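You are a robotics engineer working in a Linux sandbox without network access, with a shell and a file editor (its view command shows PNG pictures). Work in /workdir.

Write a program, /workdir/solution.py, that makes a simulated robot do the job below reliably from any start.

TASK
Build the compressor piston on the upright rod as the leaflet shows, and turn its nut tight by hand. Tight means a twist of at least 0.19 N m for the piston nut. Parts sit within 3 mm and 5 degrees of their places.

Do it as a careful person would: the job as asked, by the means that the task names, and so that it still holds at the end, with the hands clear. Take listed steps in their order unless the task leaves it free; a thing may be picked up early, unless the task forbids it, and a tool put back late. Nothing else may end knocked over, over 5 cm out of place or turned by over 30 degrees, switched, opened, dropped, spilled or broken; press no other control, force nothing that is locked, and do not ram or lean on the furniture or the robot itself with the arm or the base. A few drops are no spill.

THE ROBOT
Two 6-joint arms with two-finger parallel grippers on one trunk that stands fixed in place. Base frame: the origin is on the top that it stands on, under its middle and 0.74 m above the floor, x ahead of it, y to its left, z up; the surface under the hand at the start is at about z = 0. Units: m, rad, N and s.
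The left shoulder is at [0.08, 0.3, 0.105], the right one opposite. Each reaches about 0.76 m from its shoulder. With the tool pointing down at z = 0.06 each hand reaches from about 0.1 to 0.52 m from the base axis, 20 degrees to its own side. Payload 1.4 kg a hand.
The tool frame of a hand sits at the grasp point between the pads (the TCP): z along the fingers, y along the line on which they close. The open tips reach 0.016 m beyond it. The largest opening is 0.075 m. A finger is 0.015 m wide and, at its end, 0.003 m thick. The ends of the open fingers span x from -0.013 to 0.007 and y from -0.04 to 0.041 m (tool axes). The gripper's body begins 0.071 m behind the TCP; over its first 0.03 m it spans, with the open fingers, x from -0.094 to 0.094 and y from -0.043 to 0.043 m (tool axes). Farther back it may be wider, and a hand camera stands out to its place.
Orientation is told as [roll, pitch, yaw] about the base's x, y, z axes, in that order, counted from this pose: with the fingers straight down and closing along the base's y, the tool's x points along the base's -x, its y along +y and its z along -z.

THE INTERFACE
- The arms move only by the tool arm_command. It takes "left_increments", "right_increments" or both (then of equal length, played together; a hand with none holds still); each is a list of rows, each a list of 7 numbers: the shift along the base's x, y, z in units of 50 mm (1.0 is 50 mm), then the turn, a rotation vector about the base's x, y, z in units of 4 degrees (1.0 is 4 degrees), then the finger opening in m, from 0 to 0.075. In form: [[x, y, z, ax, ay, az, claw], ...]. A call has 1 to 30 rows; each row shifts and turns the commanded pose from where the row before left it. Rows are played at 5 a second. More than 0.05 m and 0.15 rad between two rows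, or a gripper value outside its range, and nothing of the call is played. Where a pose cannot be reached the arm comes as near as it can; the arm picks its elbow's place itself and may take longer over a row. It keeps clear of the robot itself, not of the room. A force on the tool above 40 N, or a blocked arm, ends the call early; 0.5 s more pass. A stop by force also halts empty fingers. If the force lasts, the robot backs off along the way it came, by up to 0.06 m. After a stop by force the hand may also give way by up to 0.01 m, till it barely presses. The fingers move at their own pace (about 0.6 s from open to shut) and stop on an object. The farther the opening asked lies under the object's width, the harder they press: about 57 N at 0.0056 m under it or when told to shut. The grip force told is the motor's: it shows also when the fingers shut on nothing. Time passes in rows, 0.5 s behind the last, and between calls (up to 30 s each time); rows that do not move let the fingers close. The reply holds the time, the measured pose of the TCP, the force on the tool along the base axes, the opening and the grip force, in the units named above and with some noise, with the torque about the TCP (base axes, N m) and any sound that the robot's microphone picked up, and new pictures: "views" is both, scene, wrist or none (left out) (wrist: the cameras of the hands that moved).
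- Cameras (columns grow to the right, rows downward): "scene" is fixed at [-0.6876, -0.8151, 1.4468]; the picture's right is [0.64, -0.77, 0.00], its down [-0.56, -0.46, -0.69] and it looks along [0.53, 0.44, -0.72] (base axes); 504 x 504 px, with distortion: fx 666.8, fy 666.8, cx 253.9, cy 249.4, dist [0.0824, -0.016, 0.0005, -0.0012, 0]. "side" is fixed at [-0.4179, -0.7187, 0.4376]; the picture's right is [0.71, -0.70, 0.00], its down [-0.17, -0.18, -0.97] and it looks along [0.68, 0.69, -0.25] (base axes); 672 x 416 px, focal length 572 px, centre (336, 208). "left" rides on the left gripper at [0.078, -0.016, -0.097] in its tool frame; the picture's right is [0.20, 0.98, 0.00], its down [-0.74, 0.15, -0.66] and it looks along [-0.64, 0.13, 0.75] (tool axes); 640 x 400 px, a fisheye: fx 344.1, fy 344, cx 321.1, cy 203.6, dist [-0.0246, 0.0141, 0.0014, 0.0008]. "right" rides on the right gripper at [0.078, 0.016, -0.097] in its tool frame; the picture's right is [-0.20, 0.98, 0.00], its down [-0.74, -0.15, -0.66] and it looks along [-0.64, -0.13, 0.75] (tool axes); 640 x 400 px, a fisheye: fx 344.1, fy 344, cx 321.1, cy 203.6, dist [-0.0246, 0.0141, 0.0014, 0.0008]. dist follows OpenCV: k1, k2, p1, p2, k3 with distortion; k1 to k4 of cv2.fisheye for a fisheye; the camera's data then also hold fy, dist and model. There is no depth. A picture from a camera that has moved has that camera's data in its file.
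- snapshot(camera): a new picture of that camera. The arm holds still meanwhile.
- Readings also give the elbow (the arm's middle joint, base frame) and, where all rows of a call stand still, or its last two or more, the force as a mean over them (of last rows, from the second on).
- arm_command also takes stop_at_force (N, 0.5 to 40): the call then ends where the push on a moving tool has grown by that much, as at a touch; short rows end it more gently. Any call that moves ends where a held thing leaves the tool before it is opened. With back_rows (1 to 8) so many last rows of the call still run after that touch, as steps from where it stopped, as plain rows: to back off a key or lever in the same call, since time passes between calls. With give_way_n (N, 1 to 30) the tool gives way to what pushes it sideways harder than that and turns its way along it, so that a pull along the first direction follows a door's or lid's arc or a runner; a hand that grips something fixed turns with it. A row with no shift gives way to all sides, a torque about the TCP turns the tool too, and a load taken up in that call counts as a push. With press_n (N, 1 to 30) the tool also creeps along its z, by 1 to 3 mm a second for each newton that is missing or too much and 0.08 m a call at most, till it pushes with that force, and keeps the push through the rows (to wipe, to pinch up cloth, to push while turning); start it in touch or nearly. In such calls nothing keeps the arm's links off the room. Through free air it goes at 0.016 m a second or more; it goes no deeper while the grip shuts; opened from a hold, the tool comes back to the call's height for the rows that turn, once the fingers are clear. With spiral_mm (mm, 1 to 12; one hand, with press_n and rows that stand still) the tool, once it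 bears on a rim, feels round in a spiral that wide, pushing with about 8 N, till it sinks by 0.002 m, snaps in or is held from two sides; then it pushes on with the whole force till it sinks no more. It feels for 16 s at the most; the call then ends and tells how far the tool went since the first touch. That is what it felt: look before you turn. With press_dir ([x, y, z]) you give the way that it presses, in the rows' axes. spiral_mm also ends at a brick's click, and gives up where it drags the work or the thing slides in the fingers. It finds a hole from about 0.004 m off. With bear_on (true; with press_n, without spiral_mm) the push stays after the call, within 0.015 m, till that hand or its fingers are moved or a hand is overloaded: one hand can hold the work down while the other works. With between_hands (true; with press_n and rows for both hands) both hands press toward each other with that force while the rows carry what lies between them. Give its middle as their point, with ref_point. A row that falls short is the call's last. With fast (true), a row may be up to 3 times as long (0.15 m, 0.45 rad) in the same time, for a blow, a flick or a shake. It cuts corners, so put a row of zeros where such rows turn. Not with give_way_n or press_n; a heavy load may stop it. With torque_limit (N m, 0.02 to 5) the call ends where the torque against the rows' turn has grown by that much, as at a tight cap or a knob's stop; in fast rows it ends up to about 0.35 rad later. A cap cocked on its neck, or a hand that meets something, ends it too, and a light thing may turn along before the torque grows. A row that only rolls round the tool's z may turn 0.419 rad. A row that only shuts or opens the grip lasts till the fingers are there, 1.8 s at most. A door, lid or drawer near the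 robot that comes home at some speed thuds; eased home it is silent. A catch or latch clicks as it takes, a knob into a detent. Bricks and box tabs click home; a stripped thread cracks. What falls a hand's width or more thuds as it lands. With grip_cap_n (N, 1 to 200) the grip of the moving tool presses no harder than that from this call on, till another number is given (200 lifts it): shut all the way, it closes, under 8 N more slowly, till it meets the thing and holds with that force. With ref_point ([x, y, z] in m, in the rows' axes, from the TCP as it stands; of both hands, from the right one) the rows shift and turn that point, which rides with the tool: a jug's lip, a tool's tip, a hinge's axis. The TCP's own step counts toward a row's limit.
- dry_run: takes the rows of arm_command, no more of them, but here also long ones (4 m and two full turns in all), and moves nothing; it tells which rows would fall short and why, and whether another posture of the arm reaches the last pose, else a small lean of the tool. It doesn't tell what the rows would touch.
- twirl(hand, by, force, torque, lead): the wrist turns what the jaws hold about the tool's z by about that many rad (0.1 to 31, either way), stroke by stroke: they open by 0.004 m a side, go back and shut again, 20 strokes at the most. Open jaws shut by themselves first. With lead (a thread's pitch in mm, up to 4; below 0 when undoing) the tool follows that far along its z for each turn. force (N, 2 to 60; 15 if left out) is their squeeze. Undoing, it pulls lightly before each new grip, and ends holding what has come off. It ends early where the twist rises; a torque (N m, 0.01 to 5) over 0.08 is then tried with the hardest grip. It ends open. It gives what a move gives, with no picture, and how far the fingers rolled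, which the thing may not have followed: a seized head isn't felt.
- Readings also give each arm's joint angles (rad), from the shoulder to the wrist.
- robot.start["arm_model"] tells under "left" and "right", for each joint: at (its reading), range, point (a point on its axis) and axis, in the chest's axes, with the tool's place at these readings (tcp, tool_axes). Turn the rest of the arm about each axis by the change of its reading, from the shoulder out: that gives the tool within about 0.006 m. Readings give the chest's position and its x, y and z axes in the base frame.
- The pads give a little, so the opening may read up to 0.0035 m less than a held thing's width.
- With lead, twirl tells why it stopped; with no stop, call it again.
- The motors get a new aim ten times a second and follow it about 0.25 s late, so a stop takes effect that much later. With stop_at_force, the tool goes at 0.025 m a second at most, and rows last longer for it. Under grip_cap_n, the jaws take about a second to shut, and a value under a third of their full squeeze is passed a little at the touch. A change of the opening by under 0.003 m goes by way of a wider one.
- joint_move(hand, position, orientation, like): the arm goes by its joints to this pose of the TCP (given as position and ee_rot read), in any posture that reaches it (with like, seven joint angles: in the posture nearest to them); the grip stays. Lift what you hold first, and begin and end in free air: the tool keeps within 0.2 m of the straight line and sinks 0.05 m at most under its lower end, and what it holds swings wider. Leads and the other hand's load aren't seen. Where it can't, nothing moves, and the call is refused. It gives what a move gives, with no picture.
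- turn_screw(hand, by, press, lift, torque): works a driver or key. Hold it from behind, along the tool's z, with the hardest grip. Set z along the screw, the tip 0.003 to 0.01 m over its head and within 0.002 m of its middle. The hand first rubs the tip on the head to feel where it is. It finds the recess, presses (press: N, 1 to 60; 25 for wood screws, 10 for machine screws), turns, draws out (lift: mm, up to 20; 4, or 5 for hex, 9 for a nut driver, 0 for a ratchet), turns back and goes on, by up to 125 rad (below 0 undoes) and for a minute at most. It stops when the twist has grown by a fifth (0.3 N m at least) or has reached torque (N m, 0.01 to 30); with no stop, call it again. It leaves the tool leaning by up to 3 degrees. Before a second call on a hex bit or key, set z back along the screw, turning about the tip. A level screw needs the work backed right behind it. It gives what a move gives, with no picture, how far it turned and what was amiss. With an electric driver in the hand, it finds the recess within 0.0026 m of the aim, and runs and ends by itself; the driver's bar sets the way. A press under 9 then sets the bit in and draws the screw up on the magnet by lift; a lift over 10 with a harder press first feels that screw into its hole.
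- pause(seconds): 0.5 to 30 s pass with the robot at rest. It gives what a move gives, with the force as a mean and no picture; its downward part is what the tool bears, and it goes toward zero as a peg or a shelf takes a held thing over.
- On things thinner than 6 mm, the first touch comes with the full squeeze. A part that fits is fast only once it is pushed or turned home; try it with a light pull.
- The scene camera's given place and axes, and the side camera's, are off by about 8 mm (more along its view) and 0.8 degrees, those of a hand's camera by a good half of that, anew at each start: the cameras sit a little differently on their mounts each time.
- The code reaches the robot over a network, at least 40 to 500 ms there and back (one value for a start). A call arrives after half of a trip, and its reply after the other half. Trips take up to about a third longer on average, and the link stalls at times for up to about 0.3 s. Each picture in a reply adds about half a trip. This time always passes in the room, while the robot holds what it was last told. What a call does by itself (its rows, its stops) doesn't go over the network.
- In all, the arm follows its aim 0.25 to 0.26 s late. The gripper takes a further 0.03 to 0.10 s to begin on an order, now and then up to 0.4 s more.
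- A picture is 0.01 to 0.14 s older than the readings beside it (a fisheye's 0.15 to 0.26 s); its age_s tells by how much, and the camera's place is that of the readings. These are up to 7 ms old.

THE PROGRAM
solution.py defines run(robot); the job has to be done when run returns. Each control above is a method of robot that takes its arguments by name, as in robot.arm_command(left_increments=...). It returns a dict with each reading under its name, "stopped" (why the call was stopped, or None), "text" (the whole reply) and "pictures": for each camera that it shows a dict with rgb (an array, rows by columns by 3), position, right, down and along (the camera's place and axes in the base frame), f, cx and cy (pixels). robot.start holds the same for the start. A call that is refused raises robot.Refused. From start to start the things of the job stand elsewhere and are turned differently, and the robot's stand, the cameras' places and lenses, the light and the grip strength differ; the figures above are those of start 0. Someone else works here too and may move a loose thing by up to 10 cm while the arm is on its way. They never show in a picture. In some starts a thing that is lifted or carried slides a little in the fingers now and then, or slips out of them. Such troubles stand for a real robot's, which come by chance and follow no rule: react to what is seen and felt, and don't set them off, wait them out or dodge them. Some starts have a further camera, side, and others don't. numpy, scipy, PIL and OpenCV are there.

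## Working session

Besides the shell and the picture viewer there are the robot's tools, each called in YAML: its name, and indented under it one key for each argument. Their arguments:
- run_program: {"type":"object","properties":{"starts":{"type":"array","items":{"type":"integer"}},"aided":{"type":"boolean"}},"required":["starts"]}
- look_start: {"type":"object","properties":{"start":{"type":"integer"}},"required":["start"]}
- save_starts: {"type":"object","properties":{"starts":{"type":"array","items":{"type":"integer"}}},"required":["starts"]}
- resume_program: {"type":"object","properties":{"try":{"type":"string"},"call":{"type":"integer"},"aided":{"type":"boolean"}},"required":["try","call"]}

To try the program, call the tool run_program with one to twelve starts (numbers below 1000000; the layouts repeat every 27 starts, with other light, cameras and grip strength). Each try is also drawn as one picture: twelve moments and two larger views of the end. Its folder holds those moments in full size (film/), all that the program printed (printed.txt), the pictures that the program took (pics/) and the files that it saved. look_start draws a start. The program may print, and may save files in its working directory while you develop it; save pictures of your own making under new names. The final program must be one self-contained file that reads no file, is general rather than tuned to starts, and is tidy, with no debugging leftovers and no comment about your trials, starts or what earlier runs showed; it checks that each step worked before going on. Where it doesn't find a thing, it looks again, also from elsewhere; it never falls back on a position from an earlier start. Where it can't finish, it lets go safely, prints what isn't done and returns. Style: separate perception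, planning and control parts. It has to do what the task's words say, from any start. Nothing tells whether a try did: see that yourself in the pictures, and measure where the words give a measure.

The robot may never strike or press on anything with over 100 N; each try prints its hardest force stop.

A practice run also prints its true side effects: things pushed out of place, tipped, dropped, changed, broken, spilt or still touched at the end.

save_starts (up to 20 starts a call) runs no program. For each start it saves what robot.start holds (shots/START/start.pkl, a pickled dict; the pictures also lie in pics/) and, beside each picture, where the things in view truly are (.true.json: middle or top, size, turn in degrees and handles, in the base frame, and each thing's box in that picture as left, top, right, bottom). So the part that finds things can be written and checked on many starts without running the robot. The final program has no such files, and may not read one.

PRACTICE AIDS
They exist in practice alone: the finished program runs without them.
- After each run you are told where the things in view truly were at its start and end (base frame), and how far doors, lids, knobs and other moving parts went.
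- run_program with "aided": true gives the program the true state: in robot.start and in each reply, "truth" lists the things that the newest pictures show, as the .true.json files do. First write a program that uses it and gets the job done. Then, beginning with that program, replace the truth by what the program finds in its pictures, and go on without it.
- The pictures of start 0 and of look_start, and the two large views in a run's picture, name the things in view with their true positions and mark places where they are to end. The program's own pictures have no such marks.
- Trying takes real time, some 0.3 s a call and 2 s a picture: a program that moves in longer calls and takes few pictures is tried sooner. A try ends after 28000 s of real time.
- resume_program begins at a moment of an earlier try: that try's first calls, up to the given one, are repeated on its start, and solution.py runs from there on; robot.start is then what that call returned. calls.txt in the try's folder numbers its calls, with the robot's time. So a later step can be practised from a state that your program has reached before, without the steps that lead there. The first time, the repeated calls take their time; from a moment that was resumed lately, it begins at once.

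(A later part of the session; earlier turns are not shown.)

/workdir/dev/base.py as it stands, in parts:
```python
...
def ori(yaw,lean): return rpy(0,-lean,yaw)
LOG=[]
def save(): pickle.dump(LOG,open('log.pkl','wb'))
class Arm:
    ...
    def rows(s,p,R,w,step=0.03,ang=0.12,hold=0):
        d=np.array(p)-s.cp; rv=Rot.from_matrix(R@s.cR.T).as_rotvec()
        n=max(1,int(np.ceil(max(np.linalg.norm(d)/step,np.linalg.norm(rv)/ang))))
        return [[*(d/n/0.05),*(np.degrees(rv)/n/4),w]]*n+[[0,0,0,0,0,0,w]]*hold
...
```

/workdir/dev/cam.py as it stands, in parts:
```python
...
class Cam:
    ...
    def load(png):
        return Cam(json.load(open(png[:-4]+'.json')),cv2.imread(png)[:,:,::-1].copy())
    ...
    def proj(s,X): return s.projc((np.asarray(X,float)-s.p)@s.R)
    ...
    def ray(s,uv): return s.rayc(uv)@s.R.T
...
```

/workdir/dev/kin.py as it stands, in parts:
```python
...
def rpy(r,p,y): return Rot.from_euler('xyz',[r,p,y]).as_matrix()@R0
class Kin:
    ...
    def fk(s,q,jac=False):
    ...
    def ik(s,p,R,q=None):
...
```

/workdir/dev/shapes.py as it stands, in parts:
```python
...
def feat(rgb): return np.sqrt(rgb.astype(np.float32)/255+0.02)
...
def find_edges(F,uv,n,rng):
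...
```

View /workdir/dev/t.png

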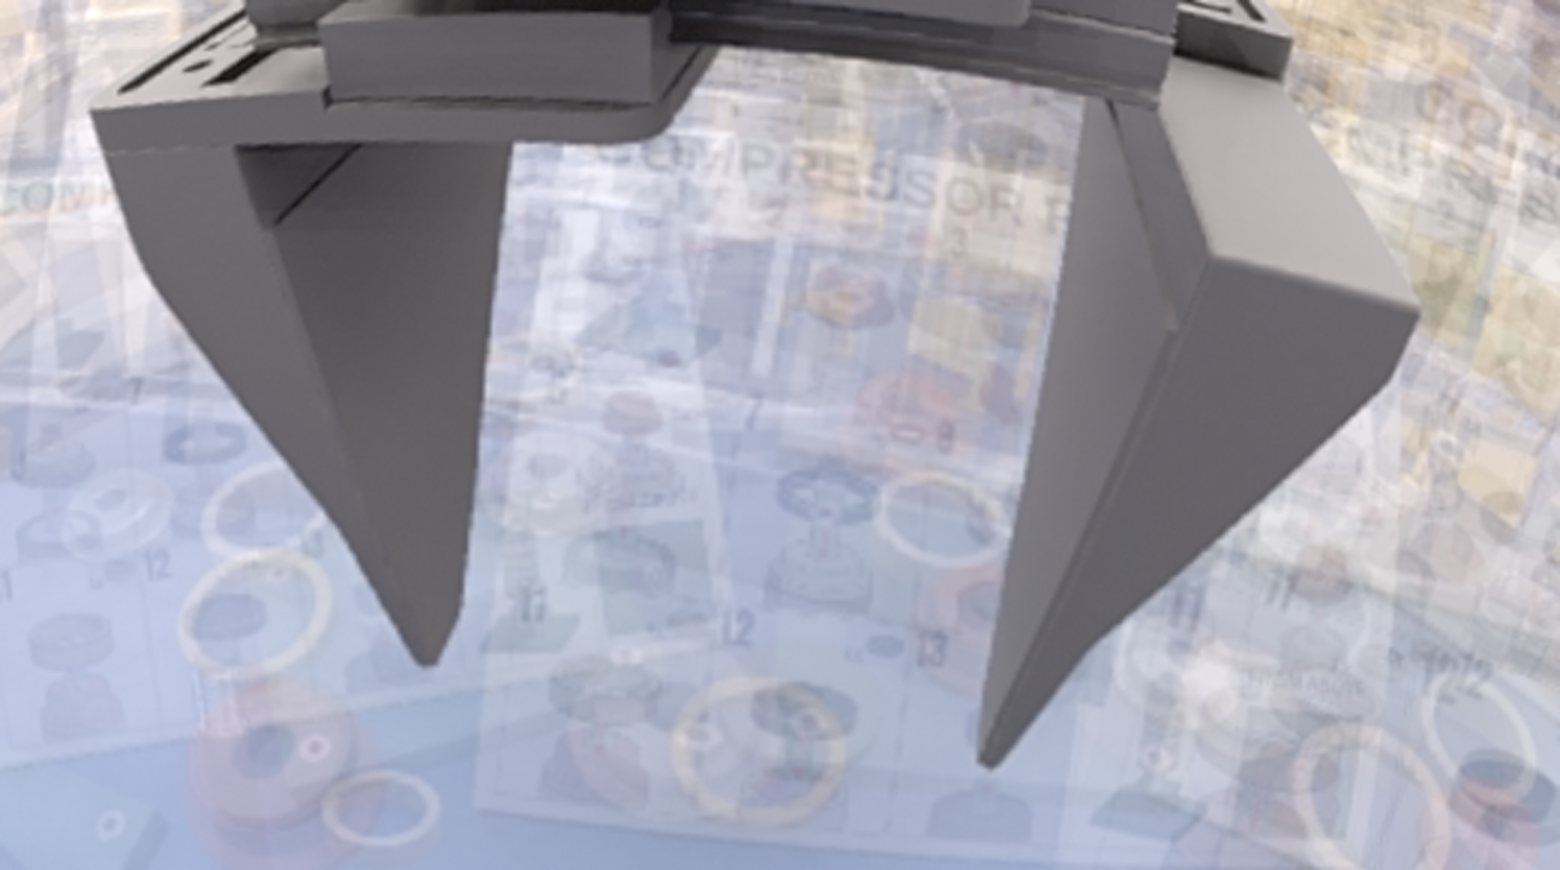

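```bash
cd /workdir; cat > dev/fing2.py <<'E'
import sys,pickle,glob; sys.path.insert(0,'dev')
from shapes import *
from kin import rpy
from scipy.optimize import least_squares
np.set_printoptions(precision=1,suppress=True,linewidth=200)
M=np.diag([1.,-1,1])
sets=[]  # (mount id, side, w, img, cam)
def nominal(L,s):
    ms=[(rpy(*r[s+'_ee_rot']).T@(np.array(r['pictures'][s]['position'])-r[s+'_position']),rpy(*r[s+'_ee_rot']).T@Cam(r['pictures'][s]).R) for r in L if s in r.get('pictures',{}) and s+'_ee_rot' in r]
    return np.array([m[0] for m in ms]).mean(0),Rot.from_matrix([m[1] for m in ms]).mean().as_matrix()
ids={}
for d in sorted(glob.glob('runs/006_start*')):
    L=pickle.load(open(d+'/log.pkl','rb'))
    for s in ('left','right'):
        c=Cam(L[1]['pictures'][s]); c.p,c.R=nominal(L,s); c.rgb=None; c.d=None
        ids[d[9:],s]=len(ids); 
        img=np.mean([feat(r['pictures'][s]['rgb']) for r in L],0)
        sets.append((ids[d[9:],s],s,0.075,img,c)); print(d,s,c.p*1000,c.f,c.c,Rot.from_matrix(c.R).as_rotvec(degrees=True))
for run in ('004','005'):
    L=pickle.load(open('runs/%s_start0/log.pkl'%run,'rb'))
    for i,r in enumerate(L):
        for s in ('left','right'):
            if s in r.get('pictures',{}) and r.get(s+'_width',1)<0.035:
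                c=[t for t in sets if t[0]==ids['start0',s]][0][4]; sets.append((ids['start0',s],s,r[s+'_width'],feat(r['pictures'][s]['rgb']),c)); print(run,i,s,r[s+'_width'])
pickle.dump((ids,sets),open('dev/fsets.pkl','wb'))
E
python dev/fing2.py
```

```text
runs/006_start0 left [ 78.  -15.9 -96.1] [344.1 344. ] [321.1 203.6] [-34.3 -28.   74.8]
runs/006_start0 right [ 77.7  15.7 -96.5] [344.1 344. ] [321.1 203.6] [-29.5 -36.2  96.9]
runs/006_start1 left [ 78.5 -16.1 -96.1] [344.1 344. ] [321.1 203.6] [-34.4 -28.   74.6]
runs/006_start1 right [ 77.8  16.9 -96.5] [344.1 344. ] [321.1 203.6] [-29.5 -36.3  96.7]
runs/006_start10 left [ 78.5 -16.3 -96.2] [344.1 344. ] [321.1 203.6] [-34.4 -27.9  74.6]
runs/006_start10 right [ 78.4  16.7 -96.5] [344.1 344. ] [321.1 203.6] [-29.5 -36.2  96.8]
runs/006_start11 left [ 78.3 -16.6 -96.1] [344.1 344. ] [321.1 203.6] [-34.4 -27.9  74.6]
runs/006_start11 right [ 78.8  16.5 -96.6] [344.1 344. ] [321.1 203.6] [-29.6 -36.2  96.7]
runs/006_start12 left [ 78.5 -16.  -96.1] [344.1 344. ] [321.1 203.6] [-34.3 -27.9  74.6]
runs/006_start12 right [ 77.5  16.7 -96.5] [344.1 344. ] [321.1 203.6] [-29.5 -36.2  96.8]
runs/006_start14 left [ 78.2 -16.5 -95.9] [344.1 344. ] [321.1 203.6] [-34.4 -28.   74.7]
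runs/006_start14 right [ 78.8  15.6 -96.7] [344.1 344. ] [321.1 203.6] [-29.5 -36.2  96.8]
runs/006_start17 left [ 78.  -16.4 -96. ] [344.1 344. ] [321.1 203.6] [-34.3 -27.9  74.7]
runs/006_start17 right [ 78.3  15.4 -96.5] [344.1 344. ] [321.1 203.6] [-29.5 -36.2  96.8]
runs/006_start2 left [ 78.4 -16.  -96.2] [344.1 344. ] [321.1 203.6] [-34.2 -28.   74.8]
runs/006_start2 right [ 77.8  16.5 -96.4] [344.1 344. ] [321.1 203.6] [-29.4 -36.2  96.9]
runs/006_start3 left [ 78.6 -16.4 -96.1] [344.1 344. ] [321.1 203.6] [-34.3 -27.9  74.8]
runs/006_start3 right [ 78.8  16.6 -96.7] [344.1 344. ] [321.1 203.6] [-29.4 -36.2  96.9]
runs/006_start4 left [ 78.  -16.4 -96. ] [344.1 344. ] [321.1 203.6] [-34.3 -27.9  74.7]
runs/006_start4 right [ 78.8  15.6 -96.7] [344.1 344. ] [321.1 203.6] [-29.5 -36.2  96.8]
runs/006_start5 left [ 78.5 -15.9 -96. ] [344.1 344. ] [321.1 203.6] [-34.4 -28.   74.7]
runs/006_start5 right [ 77.5  16.6 -96.5] [344.1 344. ] [321.1 203.6] [-29.5 -36.3  96.8]
runs/006_start8 left [ 78.5 -16.  -96.1] [344.1 344. ] [321.1 203.6] [-34.3 -28.   74.7]
runs/006_start8 right [ 77.7  16.7 -96.5] [344.1 344. ] [321.1 203.6] [-29.5 -36.3  96.8]
004 80 left 0.0303
004 82 left 0.0001
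005 42 right 0.0002
005 70 right 0.0
```

```bash
cd /workdir; cat > dev/fing3.py <<'E'
import sys,pickle,glob,copy; sys.path.insert(0,'dev')
from shapes import *
from scipy.optimize import least_squares
np.set_printoptions(precision=1,suppress=True,linewidth=200)
ids,sets=pickle.load(open('dev/fsets.pkl','rb'))
# vertices, mm, y relative to the pad plane
A=np.array([(0.9,27.2,-66.9),(0.5,27.5,-60),(-0.9,28.1,-42.2),(4.2,8.4,-7.4),(4.8,3.2,17),(4.8,0.,17),(-5.2,0.,16),(-48,0,-40)])
B=np.array([(-48,0,-40),(-5.2,0,16),(5.5,0,17),(5.8,-3.3,16.6),(6.8,-8.1,-11.5),(8.4,-25.2,-50.9),(6.9,-25.5,-60.7),(-20,-25.5,-62)])
PA=[(93,112),(104,152),(145,270),(345,545),(418,662),(436,664),(461,612),(514,145)]
PB=[(1085,98),(985,700),(979,762),(995,770),(1092,648),(1395,378),(1418,315),(1285,82)]
V=np.vstack([A,B])/1000; SG=np.r_[[1]*8,[-1]*8]; PX=np.array([639,399])-((np.array(PA+PB)+.5)/3-.5+[80,0])
c=[t for t in sets if t[0]==ids['start11','left']][0][4]
def W(V,w): return V+np.outer(SG,[0,w/2,0])
def moved(c,x):
    d=copy.copy(c); d.p=c.p+x[:3]; d.R=Rot.from_rotvec(x[3:]).as_matrix()@c.R; return d
r=least_squares(lambda x:np.r_[(moved(c,x).proj(W(V,.075))-PX).ravel()/3,x/np.r_[[.003]*3,[.008]*3]],np.zeros(6),loss='soft_l1',x_scale=1e-3); print(r.x*1000,r.fun[:-6]*3)
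d=moved(c,r.x); P=W(V,.075); ray=d.ray(PX); V0=V.copy(); V=d.p+ray*((P-d.p)*ray).sum(1)[:,None]-np.outer(SG,[0,.0375,0]); print(V*1000)
SEG=[(i,i+1) for i in range(7)]+[(i,i+1) for i in range(8,15)]
IA=[];IB=[];TT=[]
for a,b in SEG:
    n=max(1,int(np.linalg.norm(PX[a]-PX[b])/5)); t=(np.arange(n)+.5)/n
    IA+=[a]*n; IB+=[b]*n; TT+=list(t)
IA=np.array(IA);IB=np.array(IB);TT=np.array(TT)[:,None]
X=np.zeros((len(ids),6))
def pts(V,s,w):
    P=W(V,w)*([1,1,1] if s=='left' else [1,-1,1]); return P[IA]*(1-TT)+P[IB]*TT,P[IB]-P[IA]
def observe(st,V,x,rng):
    k,s,w,img,c=st; d=moved(c,x); P,T=pts(V,s,w); uv=d.proj(P); t=d.proj(P+T*.01)-uv; t/=np.linalg.norm(t,axis=1)[:,None]; n=np.c_[-t[:,1],t[:,0]]
    off,g=find_edges(img,uv,n,rng); ok=g>0.02
    if w<0.01: ok&=np.isin(IA,[0,1,2,3,11,12,13,14])
    return uv+n*off[:,None],n,ok
PR=np.r_[[.003]*3,[.006]*3]
def res(st,V,x,o):
    k,s,w,img,c=st; return ((moved(c,x).proj(pts(V,s,w)[0])-o[0])*o[1]).sum(1)*o[2]
for st in sets[:24]:
    for rng in (25,20,12,8,4,3):
        o=observe(st,V,X[st[0]],rng); r=least_squares(lambda x:np.r_[res(st,V,x,o)/(rng/6),x/PR],X[st[0]],loss='cauchy',x_scale=1e-3); X[st[0]]=r.x
    print(st[0],X[st[0]]*1000,np.median(np.abs(res(st,V,r.x,o))).round(2))
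for rng in (6,4,3,2):
    O=[observe(st,V,X[st[0]],rng) for st in sets]
    def f(z):
        v=z[:48].reshape(-1,3); x=z[48:].reshape(-1,6)
        pad=[5,6,7,8,9,10]
        rr=[res(st,v,x[st[0]],o)/0.4 for st,o in zip(sets,O)]; rr=np.concatenate(rr); rr=np.sign(rr)*np.sqrt(np.log1p(rr**2)*1.)
        return np.r_[rr,(x/PR).ravel(),(v-V0).ravel()/.004,v[pad,1]/.00005,(v[5]-v[10])[[0,2]]/.0001,(v[6]-v[9])[[0,2]]/.0001]
    r=least_squares(f,np.r_[V.ravel(),X.ravel()],x_scale=1e-3,max_nfev=12); V=r.x[:48].reshape(-1,3); X=r.x[48:].reshape(-1,6)
print(V*1000); print(X*1000); print(X[0::2].mean(0)*1000,X[1::2].mean(0)*1000,X.std(0)*1000)
print([np.median(np.abs(res(st,V,X[st[0]],o))[o[2]]).round(2) for st,o in zip(sets,O)])
pickle.dump((V,X),open('dev/fing3.pkl','wb'))
ims=[]
for j in (0,1,24,26):
    st=sets[j]; im=np.ascontiguousarray((st[3]*300).clip(0,255).astype(np.uint8)[:,:,::-1]); im=cv2.resize(im,None,fx=1.5,fy=1.5)
    for u in moved(st[4],X[st[0]]).proj(pts(V,st[1],st[2])[0]): cv2.circle(im,tuple(np.round((u+.5)*1.5-.5).astype(int)),1,(0,255,255),-1)
    ims.append(im[::-1,::-1][:430,100:900])
cv2.imwrite('dev/t.png',np.vstack([np.hstack(ims[:2]),np.hstack(ims[2:])]))
E
time python dev/fing3.py
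```

```text
[ 1.3 -2.4 -0.4 -8.2 -1.9  1.5] [  1.8   3.6  -0.5  -1.1  -3.   -3.6   1.4   2.9   0.3  -0.5  -0.4  -1.2   0.3   0.7   1.4   7.    9.9 -25.4   1.    2.4   0.9  -0.2  -2.    1.2  -1.3   1.1   3.   -7.7  -2.4   5.  -18.9 -23.3]
[[  1.   26.8 -65.6]
 [  0.4  27.6 -60.4]
 [ -0.9  29.  -43.7]
 [  4.8   7.8  -6.5]
 [  4.6   3.1  16.9]
 [  4.5   0.2  16.7]
 [ -5.   -0.2  16.2]
 [-47.   -0.7 -37.1]
 [-51.3  -2.6 -50.5]
 [ -4.4  -0.6  16.5]
 [  5.4  -0.3  16.9]
 [  6.2  -2.6  17. ]
 [  7.1  -7.7 -11.2]
 [  7.5 -25.6 -52.8]
 [  7.4 -25.1 -59.4]
 [-23.8 -18.7 -66.8]]
0 [-1.4 -1.8 -0.5 -8.9 -2.9 -4.9] 0.4
1 [ 5.4  3.1  5.  14.8  0.4 -6.5] 0.43
2 [  0.4  -4.7  -2.2 -18.1   7.8   3.8] 0.42
3 [ 2.1  4.3  0.  17.7  5.6 -5.4] 0.33
4 [ 0.9  0.4  4.3 -6.6 -0.4 16.2] 0.42
5 [  4.8  -7.1  -2.1  -7.4  -5.  -31.2] 0.47
6 [  0.9  -3.2  -1.1 -12.1   4.2  -1.7] 0.37
7 [ 3.4  1.6 -3.6 10.7 -1.  -4.2] 0.36
8 [ -1.4  -6.1  -4.8 -26.5   3.6   4. ] 0.32
9 [  5.2  -6.3   1.6   0.5  -6.6 -40.1] 0.46
10 [  5.9  -1.3  -2.2 -13.9   8.5   8.4] 0.36
11 [ 0.5  3.9  0.7 14.  -2.8 -0.1] 0.39
12 [ -0.8  -1.8   2.  -11.2 -10.9  -4. ] 0.45
13 [  4.4 -12.    6.1 -20.1 -15.2 -55.5] 0.46
14 [ -9.1  -4.2   5.9 -26.6   7.1  -2.7] 0.46
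15 [ -2.5  -1.5   4.3   5.4  -6.8 -10.2] 0.44
16 [ -1.6  -2.3   3.  -10.9   3.1   0.9] 0.53
17 [  4.9  -0.2  -3.   11.9 -11.5  -8.1] 0.39
18 [  1.8  -7.8  -1.6 -17.8   2.1  -5.9] 0.39
19 [  0.9   2.9   9.6   5.3  -0.9 -11.2] 0.42
20 [ -7.2  -1.6   6.  -19.2   2.    4.1] 0.52
21 [-1.9  1.1  5.   8.6  7.  -5.3] 0.4
22 [ 0.3  1.8  6.4 -6.2 -4.5 21.6] 0.49
23 [  0.8  -1.4   0.    4.5  -0.8 -20.5] 0.41
[[  5.7  23.4 -66.4]
 [  5.9  23.1 -58.3]
 [  7.8  20.9 -49.2]
 [  7.9   5.8 -13.7]
 [  7.7   0.4  15.3]
 [ -0.4  -0.   15.9]
 [ -8.7   0.1  14. ]
 [-47.7   0.  -41.2]
 [-44.3  -0.2 -44.9]
 [ -8.9   0.1  14. ]
 [ -0.4  -0.1  15.9]
 [  7.4  -1.1  17.7]
 [  7.4  -6.6 -14. ]
 [  7.6 -23.4 -55.2]
 [  8.1 -22.9 -63.4]
 [-20.6 -23.7 -62.8]]
[[ -2.    0.5  -0.9  10.5  -4.6  -8.1]
 [  4.1   1.9   4.3   1.5   2.6   1.1]
 [ -0.1  -2.8  -3.6   2.7   6.2  -2.6]
 [  1.6   2.3  -1.2  -2.6   3.    0.1]
 [ -0.7   0.5   3.6   3.5   4.4   0.6]
 [  2.8  -5.3  -2.6  -7.6   0.3  -7.2]
 [  0.3  -1.2  -2.2   7.3   3.9  -6.4]
 [  2.4   0.3  -4.3  -3.9  -0.5   4.2]
 [ -1.6  -3.4  -6.   -3.6   1.4   1.5]
 [  3.1  -4.2   0.8   0.3   0.2 -13.6]
 [  4.5  -0.7  -3.2  -2.2  11.5  -3.7]
 [ -0.1   1.5   0.1  -5.   -4.7   2. ]
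 [ -1.5   0.2   1.5   6.3 -11.8  -8.4]
 [  1.8  -7.1   4.6  -7.4  -3.2 -14.5]
 [ -8.9  -0.5   5.6   2.1   1.7   0.4]
 [ -3.3  -3.1   3.9 -11.1  -6.7  -4. ]
 [ -2.3  -0.2   2.3   7.7   2.8  -3.7]
 [  3.5  -0.3  -4.3  -0.2  -8.5   6.7]
 [  1.7  -5.1  -3.2   5.6  -1.   -6.7]
 [ -0.9   2.8   9.3  -3.9   3.4   4.9]
 [ -7.4   1.3   5.6   4.7  -0.8   3.7]
 [ -2.6  -0.7   4.8  -8.5   4.4   0.3]
 [ -1.5   1.    5.5   0.8   2.3   1.2]
 [ -0.2  -1.7  -1.3  -9.7   0.6  -5.6]]
[-1.6 -0.9  0.4  3.8  1.3 -2.7] [ 1.  -1.1  1.2 -4.8 -0.8 -2.1] [3.2 2.5 4.  5.8 4.9 5.5]
[np.float64(0.13), np.float64(0.13), np.float64(0.16), np.float64(0.13), np.float64(0.09), np.float64(0.12), np.float64(0.13), np.float64(0.11), np.float64(0.12), np.float64(0.11), np.float64(0.12), np.float64(0.12), np.float64(0.1), np.float64(0.15), np.float64(0.12), np.float64(0.11), np.float64(0.13), np.float64(0.12), np.float64(0.13), np.float64(0.1), np.float64(0.14), np.float64(0.13), np.float64(0.09), np.float64(0.09), np.float64(1.41), np.float64(0.08), np.float64(0.27), np.float64(0.18)]
real	0m51.993s
user	1m1.027s
sys	0m0.995s
```

View /workdir/dev/t.png

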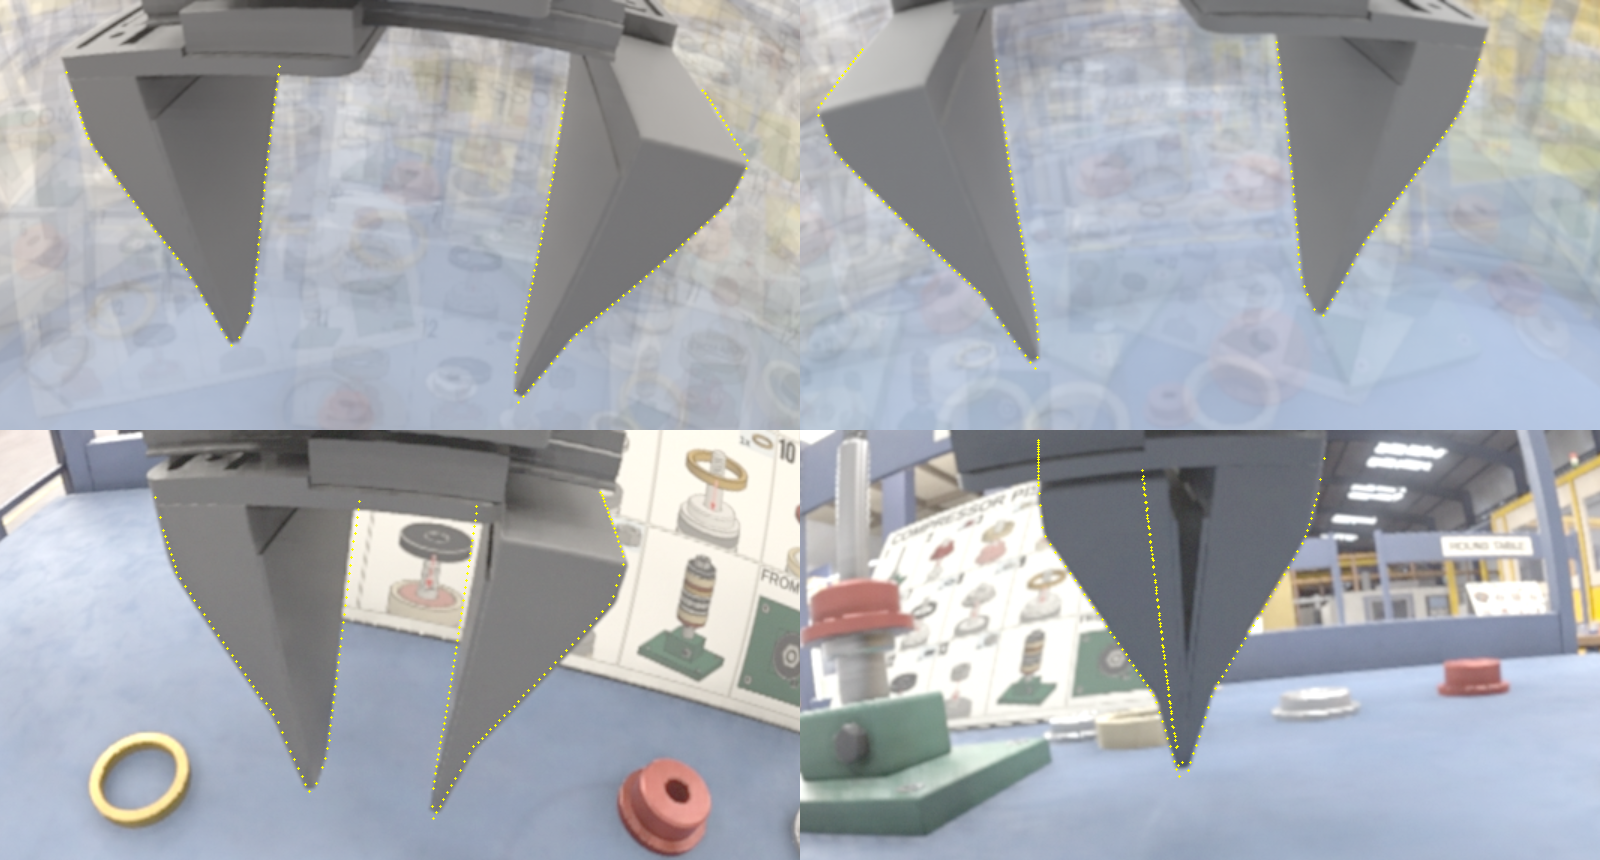

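```bash
cd /workdir; python - <<'E'
import sys,pickle; sys.path.insert(0,'dev')
from kin import *
np.set_printoptions(precision=1,suppress=True,linewidth=220,floatmode='fixed',sign=' ')
L=pickle.load(open('runs/005_start0/log.pkl','rb'))
k=Kin(L[0]['arm_model']['left']); prev=None
for i,r in enumerate(L):
    if r['side']!='left' or 'left_joint angles' not in r: continue
    q=np.array(r['left_joint angles'])[[0,1,3,4,5,6]]; qc=k.ik(r['cp'],r['cR'],q); qm=k.ik(np.array(r['left_position']),rpy(*r['left_ee_rot']),q)
    if prev is not None and i<60: print('%3d %-5s'%(i,r['tag']),' '.join('%7.1f'%v for v in (qc-prev)*1000),'| err',' '.join('%6.1f'%v for v in (qm-qc)*1000),'|',r['left_force'])
    prev=qc
E
```

```text
  4         673.3   434.4  -702.5   137.8    11.0    40.5 | err    0.7    2.3   -7.7    2.7    8.8    4.8 | [-1.6, 2.3, -1.8]
  5          -0.0    21.8   630.8  -652.6    -0.0    -0.0 | err    3.3  -10.0   -1.1    8.5   11.2    5.3 | [-0.1, -0.2, 1.2]
  6 fix      -1.8     9.5     2.2    -9.9    -7.5    -3.4 | err    2.8   -5.7   -3.4    6.3    4.8    1.0 | [-2.2, 1.2, -0.1]
  7           1.8    46.1    76.6  -124.5     7.5     3.4 | err    2.2   -8.2   -2.5    9.8   -0.9   -1.4 | [0.6, 0.4, 0.1]
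  8 fix      -2.5     8.1     2.9   -10.3     0.0     0.3 | err    1.7   -7.1   -0.6    3.1    0.8    1.1 | [0.6, 0.2, 0.2]
  9 fix       0.9    -1.7    -0.5     4.9    -0.4    -0.7 | err    2.8   -5.6   -0.9    0.2    2.2    1.9 | [0.9, -0.2, 1.0]
 10           0.0     0.0     0.0     0.0     0.0     0.0 | err    2.8   -5.6   -0.9    0.2    2.2    1.9 | [-0.2, 0.8, -0.3]
 11 close     0.0     0.0    -0.0    -0.0     0.0     0.0 | err    2.0   -5.2   -2.6    3.4   -1.4   -0.8 | [0.1, 0.2, -0.1]
 12           1.6   -83.6  -712.1   792.4     0.4     0.4 | err   -3.5   -4.7    9.0    4.8   -5.1   -7.6 | [-1.5, 0.5, -1.8]
 13         323.1  -176.5   218.6   -42.1     0.9     1.0 | err   -5.5   11.5    0.4    5.9  -10.0   -4.5 | [0.2, -0.9, 0.0]
 14          -0.0   -14.2    84.1   -69.9    -0.0    -0.0 | err   -4.3    9.5   -0.9    8.2   -8.5   -2.9 | [0.5, -0.7, 0.6]
 15 fix       3.2    -3.7    -8.2     0.1     6.1     2.1 | err   -4.8    9.2    6.2    9.4   -7.4   -1.6 | [1.0, -1.4, 0.9]
 16 fix       1.5    -1.0    -4.9    -3.2     1.0    -0.1 | err   -3.0   10.7    3.1   13.3   -4.3   -0.8 | [0.3, 0.7, -0.5]
 19 down      0.0    -8.6    57.4   -48.8     0.0     0.0 | err   -3.9   15.2   -7.9   19.8   -5.5    0.1 | [1.3, -0.1, -0.9]
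 20 down     -0.0    -6.3    54.6   -48.2    -0.0    -0.0 | err   -3.5   16.9  -12.1   22.3   -4.6   -1.1 | [1.0, 0.6, 0.1]
 21 down     -0.0    -4.1    52.0   -47.9    -0.0    -0.0 | err   -1.9   -2.4  -12.8   17.5    1.6   -0.9 | [0.9, 0.9, 2.5]
 22 down     -0.0    -1.9    49.6   -47.7    -0.0    -0.0 | err   -1.3    2.6   -5.7   12.5    4.0   -0.9 | [-0.3, 0.1, -0.8]
 23 down     -0.0     0.3    47.3   -47.6    -0.0    -0.0 | err   -1.2    2.7   -5.8   12.6    4.1   -0.8 | [-0.3, 0.0, 0.9]
 24 down      0.0     2.4    45.2   -47.6     0.0     0.0 | err   -1.4    6.5  -13.0   19.9    3.7   -0.9 | [-0.9, -0.5, -0.3]
 25 down      0.0     4.6    43.1   -47.7     0.0     0.0 | err   -0.2    3.5   -7.0   13.0    4.7   -0.1 | [0.6, -0.1, 0.6]
 26 down     -0.0     6.8    41.1   -47.9    -0.0    -0.0 | err    1.6    1.5   -7.4   12.5    4.7   -0.3 | [0.7, -0.3, 0.1]
 27 down      0.0     9.0    39.1   -48.1     0.0     0.0 | err    0.0    1.4   -3.5    8.5    5.0   -0.1 | [0.2, 0.1, -0.3]
 28 down      0.0     5.3    18.8   -24.2     0.0     0.0 | err   -0.7    0.8   -5.7   11.3    4.6   -0.6 | [0.3, -1.2, -0.3]
 30          -0.0    -0.0    -0.0     0.0    -0.0    -0.0 | err   -0.2    1.3    0.5    0.6    1.3   -3.3 | [0.0, -1.2, 0.5]
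 31          -6.1   -97.0  -422.7   540.7    -8.0    -3.0 | err   -0.3    1.4    9.8   -6.0    0.3   -4.1 | [-0.2, 0.4, -1.1]
 33          -0.0  -298.7   457.5   -28.8    -0.0    -0.0 | err    0.4    1.8   -0.8   -0.7    0.9    0.3 | [0.0, -0.9, 0.5]
```

```bash
cd /workdir; cat > dev/exp3.py <<'E'
IDX=[0,1,3,4,5,6]
def send(robot,arms,poses,w=0.075,hold=0,step=0.04,**k):
    n=max(len(a.rows(p,R,w,step=step,ang=0.14)) for a,(p,R) in zip(arms,poses)); kw={}
    for a,(p,R) in zip(arms,poses):
        d=np.array(p)-a.cp; rv=Rot.from_matrix(R@a.cR.T).as_rotvec()
        kw[a.side+'_increments']=[[float(v) for v in (*(d/n/0.05),*(np.degrees(rv)/n/4),w)]]*n+[[0,0,0,0,0,0,w]]*hold
        a.cp=np.array(p); a.cR=R
    r=robot.arm_command(**kw,**k); LOG.append(dict(r,side='both',cmd=[(a.cp,a.cR) for a in arms]))
    for a in arms: a.r=r
    return r
def run(robot):
    LOG.append(dict(robot.start,side='start'))
    arms=(Arm(robot,'left'),Arm(robot,'right')); K=[Kin(robot.start['arm_model'][a.side]) for a in arms]
    for az,lean,z in ((-0.3,-0.1,0.13),(-0.1,0.05,0.15)):
        P=[([0.06+0.2*np.cos(az),sg*(0.3+0.2*np.sin(az)),z+0.01],ori(sg*az,lean)) for sg in (1,-1)]
        send(robot,arms,P)
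        for w in (0.075,0.06,0.045,0.03,0.015): send(robot,arms,P,w,hold=2,views='wrist')
    P=[([0.40,sg*0.3,0.2],ori(0,0.6)) for sg in (1,-1)]
    send(robot,arms,P)
    Q=[k.ik(np.array(p),R) for k,(p,R) in zip(K,P)]
    seq=list(range(3,40,3))+list(range(36,-10,-3))+[0,10,20,30,20,10,0,-10,30,-10,50,45,40,35,30,60,20,25,30,35,40]
    for s in seq:
        send(robot,arms,[k.fk(q+s/1000*np.array([1,-1,1,-1,1,1])) for k,q in zip(K,Q)]); LOG[-1]['s']=s
    save()
E
(grep -v "^if __name__" dev/kin.py | sed '/d=pickle.load/,$d'; cat dev/base.py dev/exp3.py) > solution.py; python -c "import solution"
```

```text
(no output)
```

run_program:
  starts: [0,1,2]

```text
start 0: the program ran to its end; ended at 62 s after 63 calls; force stops 0; side effects: none; picture: runs/007_start0/film.png
truly, at the start (base frame, m): tall carrier middle [0.418, 0.012, 0.01], turned -158.0 degrees; rider band middle [0.256, -0.178, 0.007], turned 163.0 degrees; short carrier middle [0.2, -0.024, 0.007], turned -172.0 degrees; sealing ring middle [0.168, 0.098, 0.004], turned 91.0 degrees; short carrier middle [0.406, -0.105, 0.007], turned 146.0 degrees; sealing ring middle [0.349, 0.096, 0.004], turned -121.0 degrees; short carrier middle [0.408, -0.235, 0.007], turned -79.0 degrees; breaker ring middle [0.394, 0.267, 0.004], turned -23.0 degrees; tall carrier middle [0.44, -0.346, 0.01], turned -171.0 degrees; rider band middle [0.089, -0.103, 0.007], turned 33.0 degrees; end plate middle [0.244, 0.16, 0.005], turned 91.0 degrees; piston nut middle [0.225, -0.311, 0.007], turned 5.0 degrees; leaflet middle [0.61, 0.054, 0.133], turned -97.0 degrees
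truly, at the end (base frame, m): tall carrier middle [0.418, 0.012, 0.01], turned -158.0 degrees; rider band middle [0.256, -0.178, 0.007], turned 163.0 degrees; short carrier middle [0.2, -0.024, 0.007], turned -172.0 degrees; sealing ring middle [0.168, 0.098, 0.004], turned 91.0 degrees; short carrier middle [0.406, -0.105, 0.007], turned 146.0 degrees; sealing ring middle [0.349, 0.096, 0.004], turned -121.0 degrees; short carrier middle [0.408, -0.235, 0.007], turned -79.0 degrees; breaker ring middle [0.394, 0.267, 0.004], turned -23.0 degrees; tall carrier middle [0.44, -0.346, 0.01], turned -171.0 degrees; rider band middle [0.089, -0.103, 0.007], turned 33.0 degrees; end plate middle [0.244, 0.16, 0.005], turned 91.0 degrees; piston nut middle [0.225, -0.311, 0.007], turned 5.0 degrees; leaflet middle [0.61, 0.054, 0.133], turned -97.0 degrees

start 1: the program ran to its end; ended at 59 s after 63 calls; force stops 0; side effects: none; picture: runs/007_start1/film.png
truly, at the start (base frame, m): tall carrier middle [0.22, 0.092, 0.01], turned -87.0 degrees; rider band middle [0.136, -0.169, 0.007], turned 171.0 degrees; short carrier middle [0.451, -0.148, 0.007], turned 5.0 degrees; sealing ring middle [0.313, 0.093, 0.004], turned -170.0 degrees; short carrier middle [0.458, 0.023, 0.007], turned 53.0 degrees; sealing ring middle [0.299, -0.345, 0.004], turned -31.0 degrees; short carrier middle [0.175, 0.012, 0.007], turned -147.0 degrees; breaker ring middle [0.469, 0.133, 0.004], turned 28.0 degrees; tall carrier middle [0.267, -0.201, 0.01], turned 0.0 degrees; rider band middle [0.405, 0.307, 0.007], turned -11.0 degrees; end plate middle [0.144, 0.27, 0.005], turned 178.0 degrees; piston nut middle [0.409, -0.259, 0.007], turned -177.0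 degrees; leaflet middle [0.623, -0.031, 0.133], turned -90.0 degrees
truly, at the end (base frame, m): tall carrier middle [0.22, 0.092, 0.01], turned -87.0 degrees; rider band middle [0.136, -0.169, 0.007], turned 171.0 degrees; short carrier middle [0.451, -0.148, 0.007], turned 5.0 degrees; sealing ring middle [0.313, 0.093, 0.004], turned -170.0 degrees; short carrier middle [0.458, 0.023, 0.007], turned 53.0 degrees; sealing ring middle [0.299, -0.345, 0.004], turned -31.0 degrees; short carrier middle [0.175, 0.012, 0.007], turned -147.0 degrees; breaker ring middle [0.469, 0.133, 0.004], turned 28.0 degrees; tall carrier middle [0.267, -0.201, 0.01], turned 0.0 degrees; rider band middle [0.405, 0.307, 0.007], turned -11.0 degrees; end plate middle [0.144, 0.27, 0.005], turned 178.0 degrees; piston nut middle [0.409, -0.259, 0.007], turned -177.0 degrees; leaflet middle [0.623, -0.031, 0.133], turned -90.0 degrees

start 2: the program ran to its end; ended at 64 s after 63 calls; force stops 0; side effects: none; picture: runs/007_start2/film.png
truly, at the start (base frame, m): tall carrier middle [0.489, 0.119, 0.01], turned 143.0 degrees; rider band middle [0.212, 0.135, 0.007], turned -143.0 degrees; short carrier middle [0.184, -0.056, 0.007], turned -25.0 degrees; sealing ring middle [0.214, 0.236, 0.004], turned 97.0 degrees; short carrier middle [0.332, 0.374, 0.007], turned 29.0 degrees; sealing ring middle [0.297, -0.164, 0.004], turned -175.0 degrees; short carrier middle [0.432, -0.049, 0.007], turned 85.0 degrees; breaker ring middle [0.527, 0.363, 0.004], turned -78.0 degrees; tall carrier middle [0.461, -0.161, 0.01], turned 120.0 degrees; rider band middle [0.429, 0.229, 0.007], turned 145.0 degrees; end plate middle [0.303, 0.272, 0.005],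 turned -13.0 degrees; piston nut middle [0.342, -0.07, 0.007], turned 73.0 degrees; leaflet middle [0.666, 0.097, 0.133], turned -92.0 degrees
truly, at the end (base frame, m): tall carrier middle [0.489, 0.119, 0.01], turned 143.0 degrees; rider band middle [0.212, 0.135, 0.007], turned -143.0 degrees; short carrier middle [0.184, -0.056, 0.007], turned -25.0 degrees; sealing ring middle [0.214, 0.236, 0.004], turned 97.0 degrees; short carrier middle [0.332, 0.374, 0.007], turned 29.0 degrees; sealing ring middle [0.297, -0.164, 0.004], turned -175.0 degrees; short carrier middle [0.432, -0.049, 0.007], turned 85.0 degrees; breaker ring middle [0.527, 0.363, 0.004], turned -78.0 degrees; tall carrier middle [0.461, -0.161, 0.01], turned 120.0 degrees; rider band middle [0.429, 0.229, 0.007], turned 145.0 degrees; end plate middle [0.303, 0.272, 0.005], turned -13.0 degrees; piston nut middle [0.342, -0.07, 0.007], turned 73.0 degrees; leaflet middle [0.666, 0.097, 0.133], turned -92.0 degrees
```

```bash
cd /workdir; python - <<'E'
import sys,pickle; sys.path.insert(0,'dev')
from kin import *
import cv2
im=np.full((900,1500,3),255,np.uint8); cols=[(0,0,255),(0,160,0),(255,0,0),(0,150,200),(200,0,200),(0,0,0)]
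for si,st in enumerate((0,1,2)):
  L=pickle.load(open('runs/007_start%d/log.pkl'%st,'rb'))
  for ai,s in enumerate(('left','right')):
    k=Kin(L[0]['arm_model'][s]); E=[];S=[]
    for r in L:
        if 's' not in r: continue
        q=np.array(r[s+'_joint angles'])[[0,1,3,4,5,6]]; qc=k.ik(*r['cmd'][ai],q); qm=k.ik(np.array(r[s+'_position']),rpy(*r[s+'_ee_rot']),q)
        E.append((qm-qc)*1000*np.array([1,-1,1,-1,1,1])); S.append(r['s'])
    E=np.array(E); y0=si*300+150; x0=ai*750+10
    cv2.line(im,(x0,y0),(x0+730,y0),(150,150,150))
    for v in (-10,10): cv2.line(im,(x0,y0-v*7),(x0+730,y0-v*7),(220,220,220))
    cv2.polylines(im,[np.c_[x0+np.arange(len(S))*14,y0-np.array(S)*2].astype(np.int32)],False,(180,180,180),3)
    for j in range(6): cv2.polylines(im,[np.c_[x0+np.arange(len(S))*14,y0-E[:,j]*7].astype(np.int32)],False,cols[j],1,cv2.LINE_AA)
cv2.imwrite('dev/t.png',im)
E
```

```text
(no output)
```

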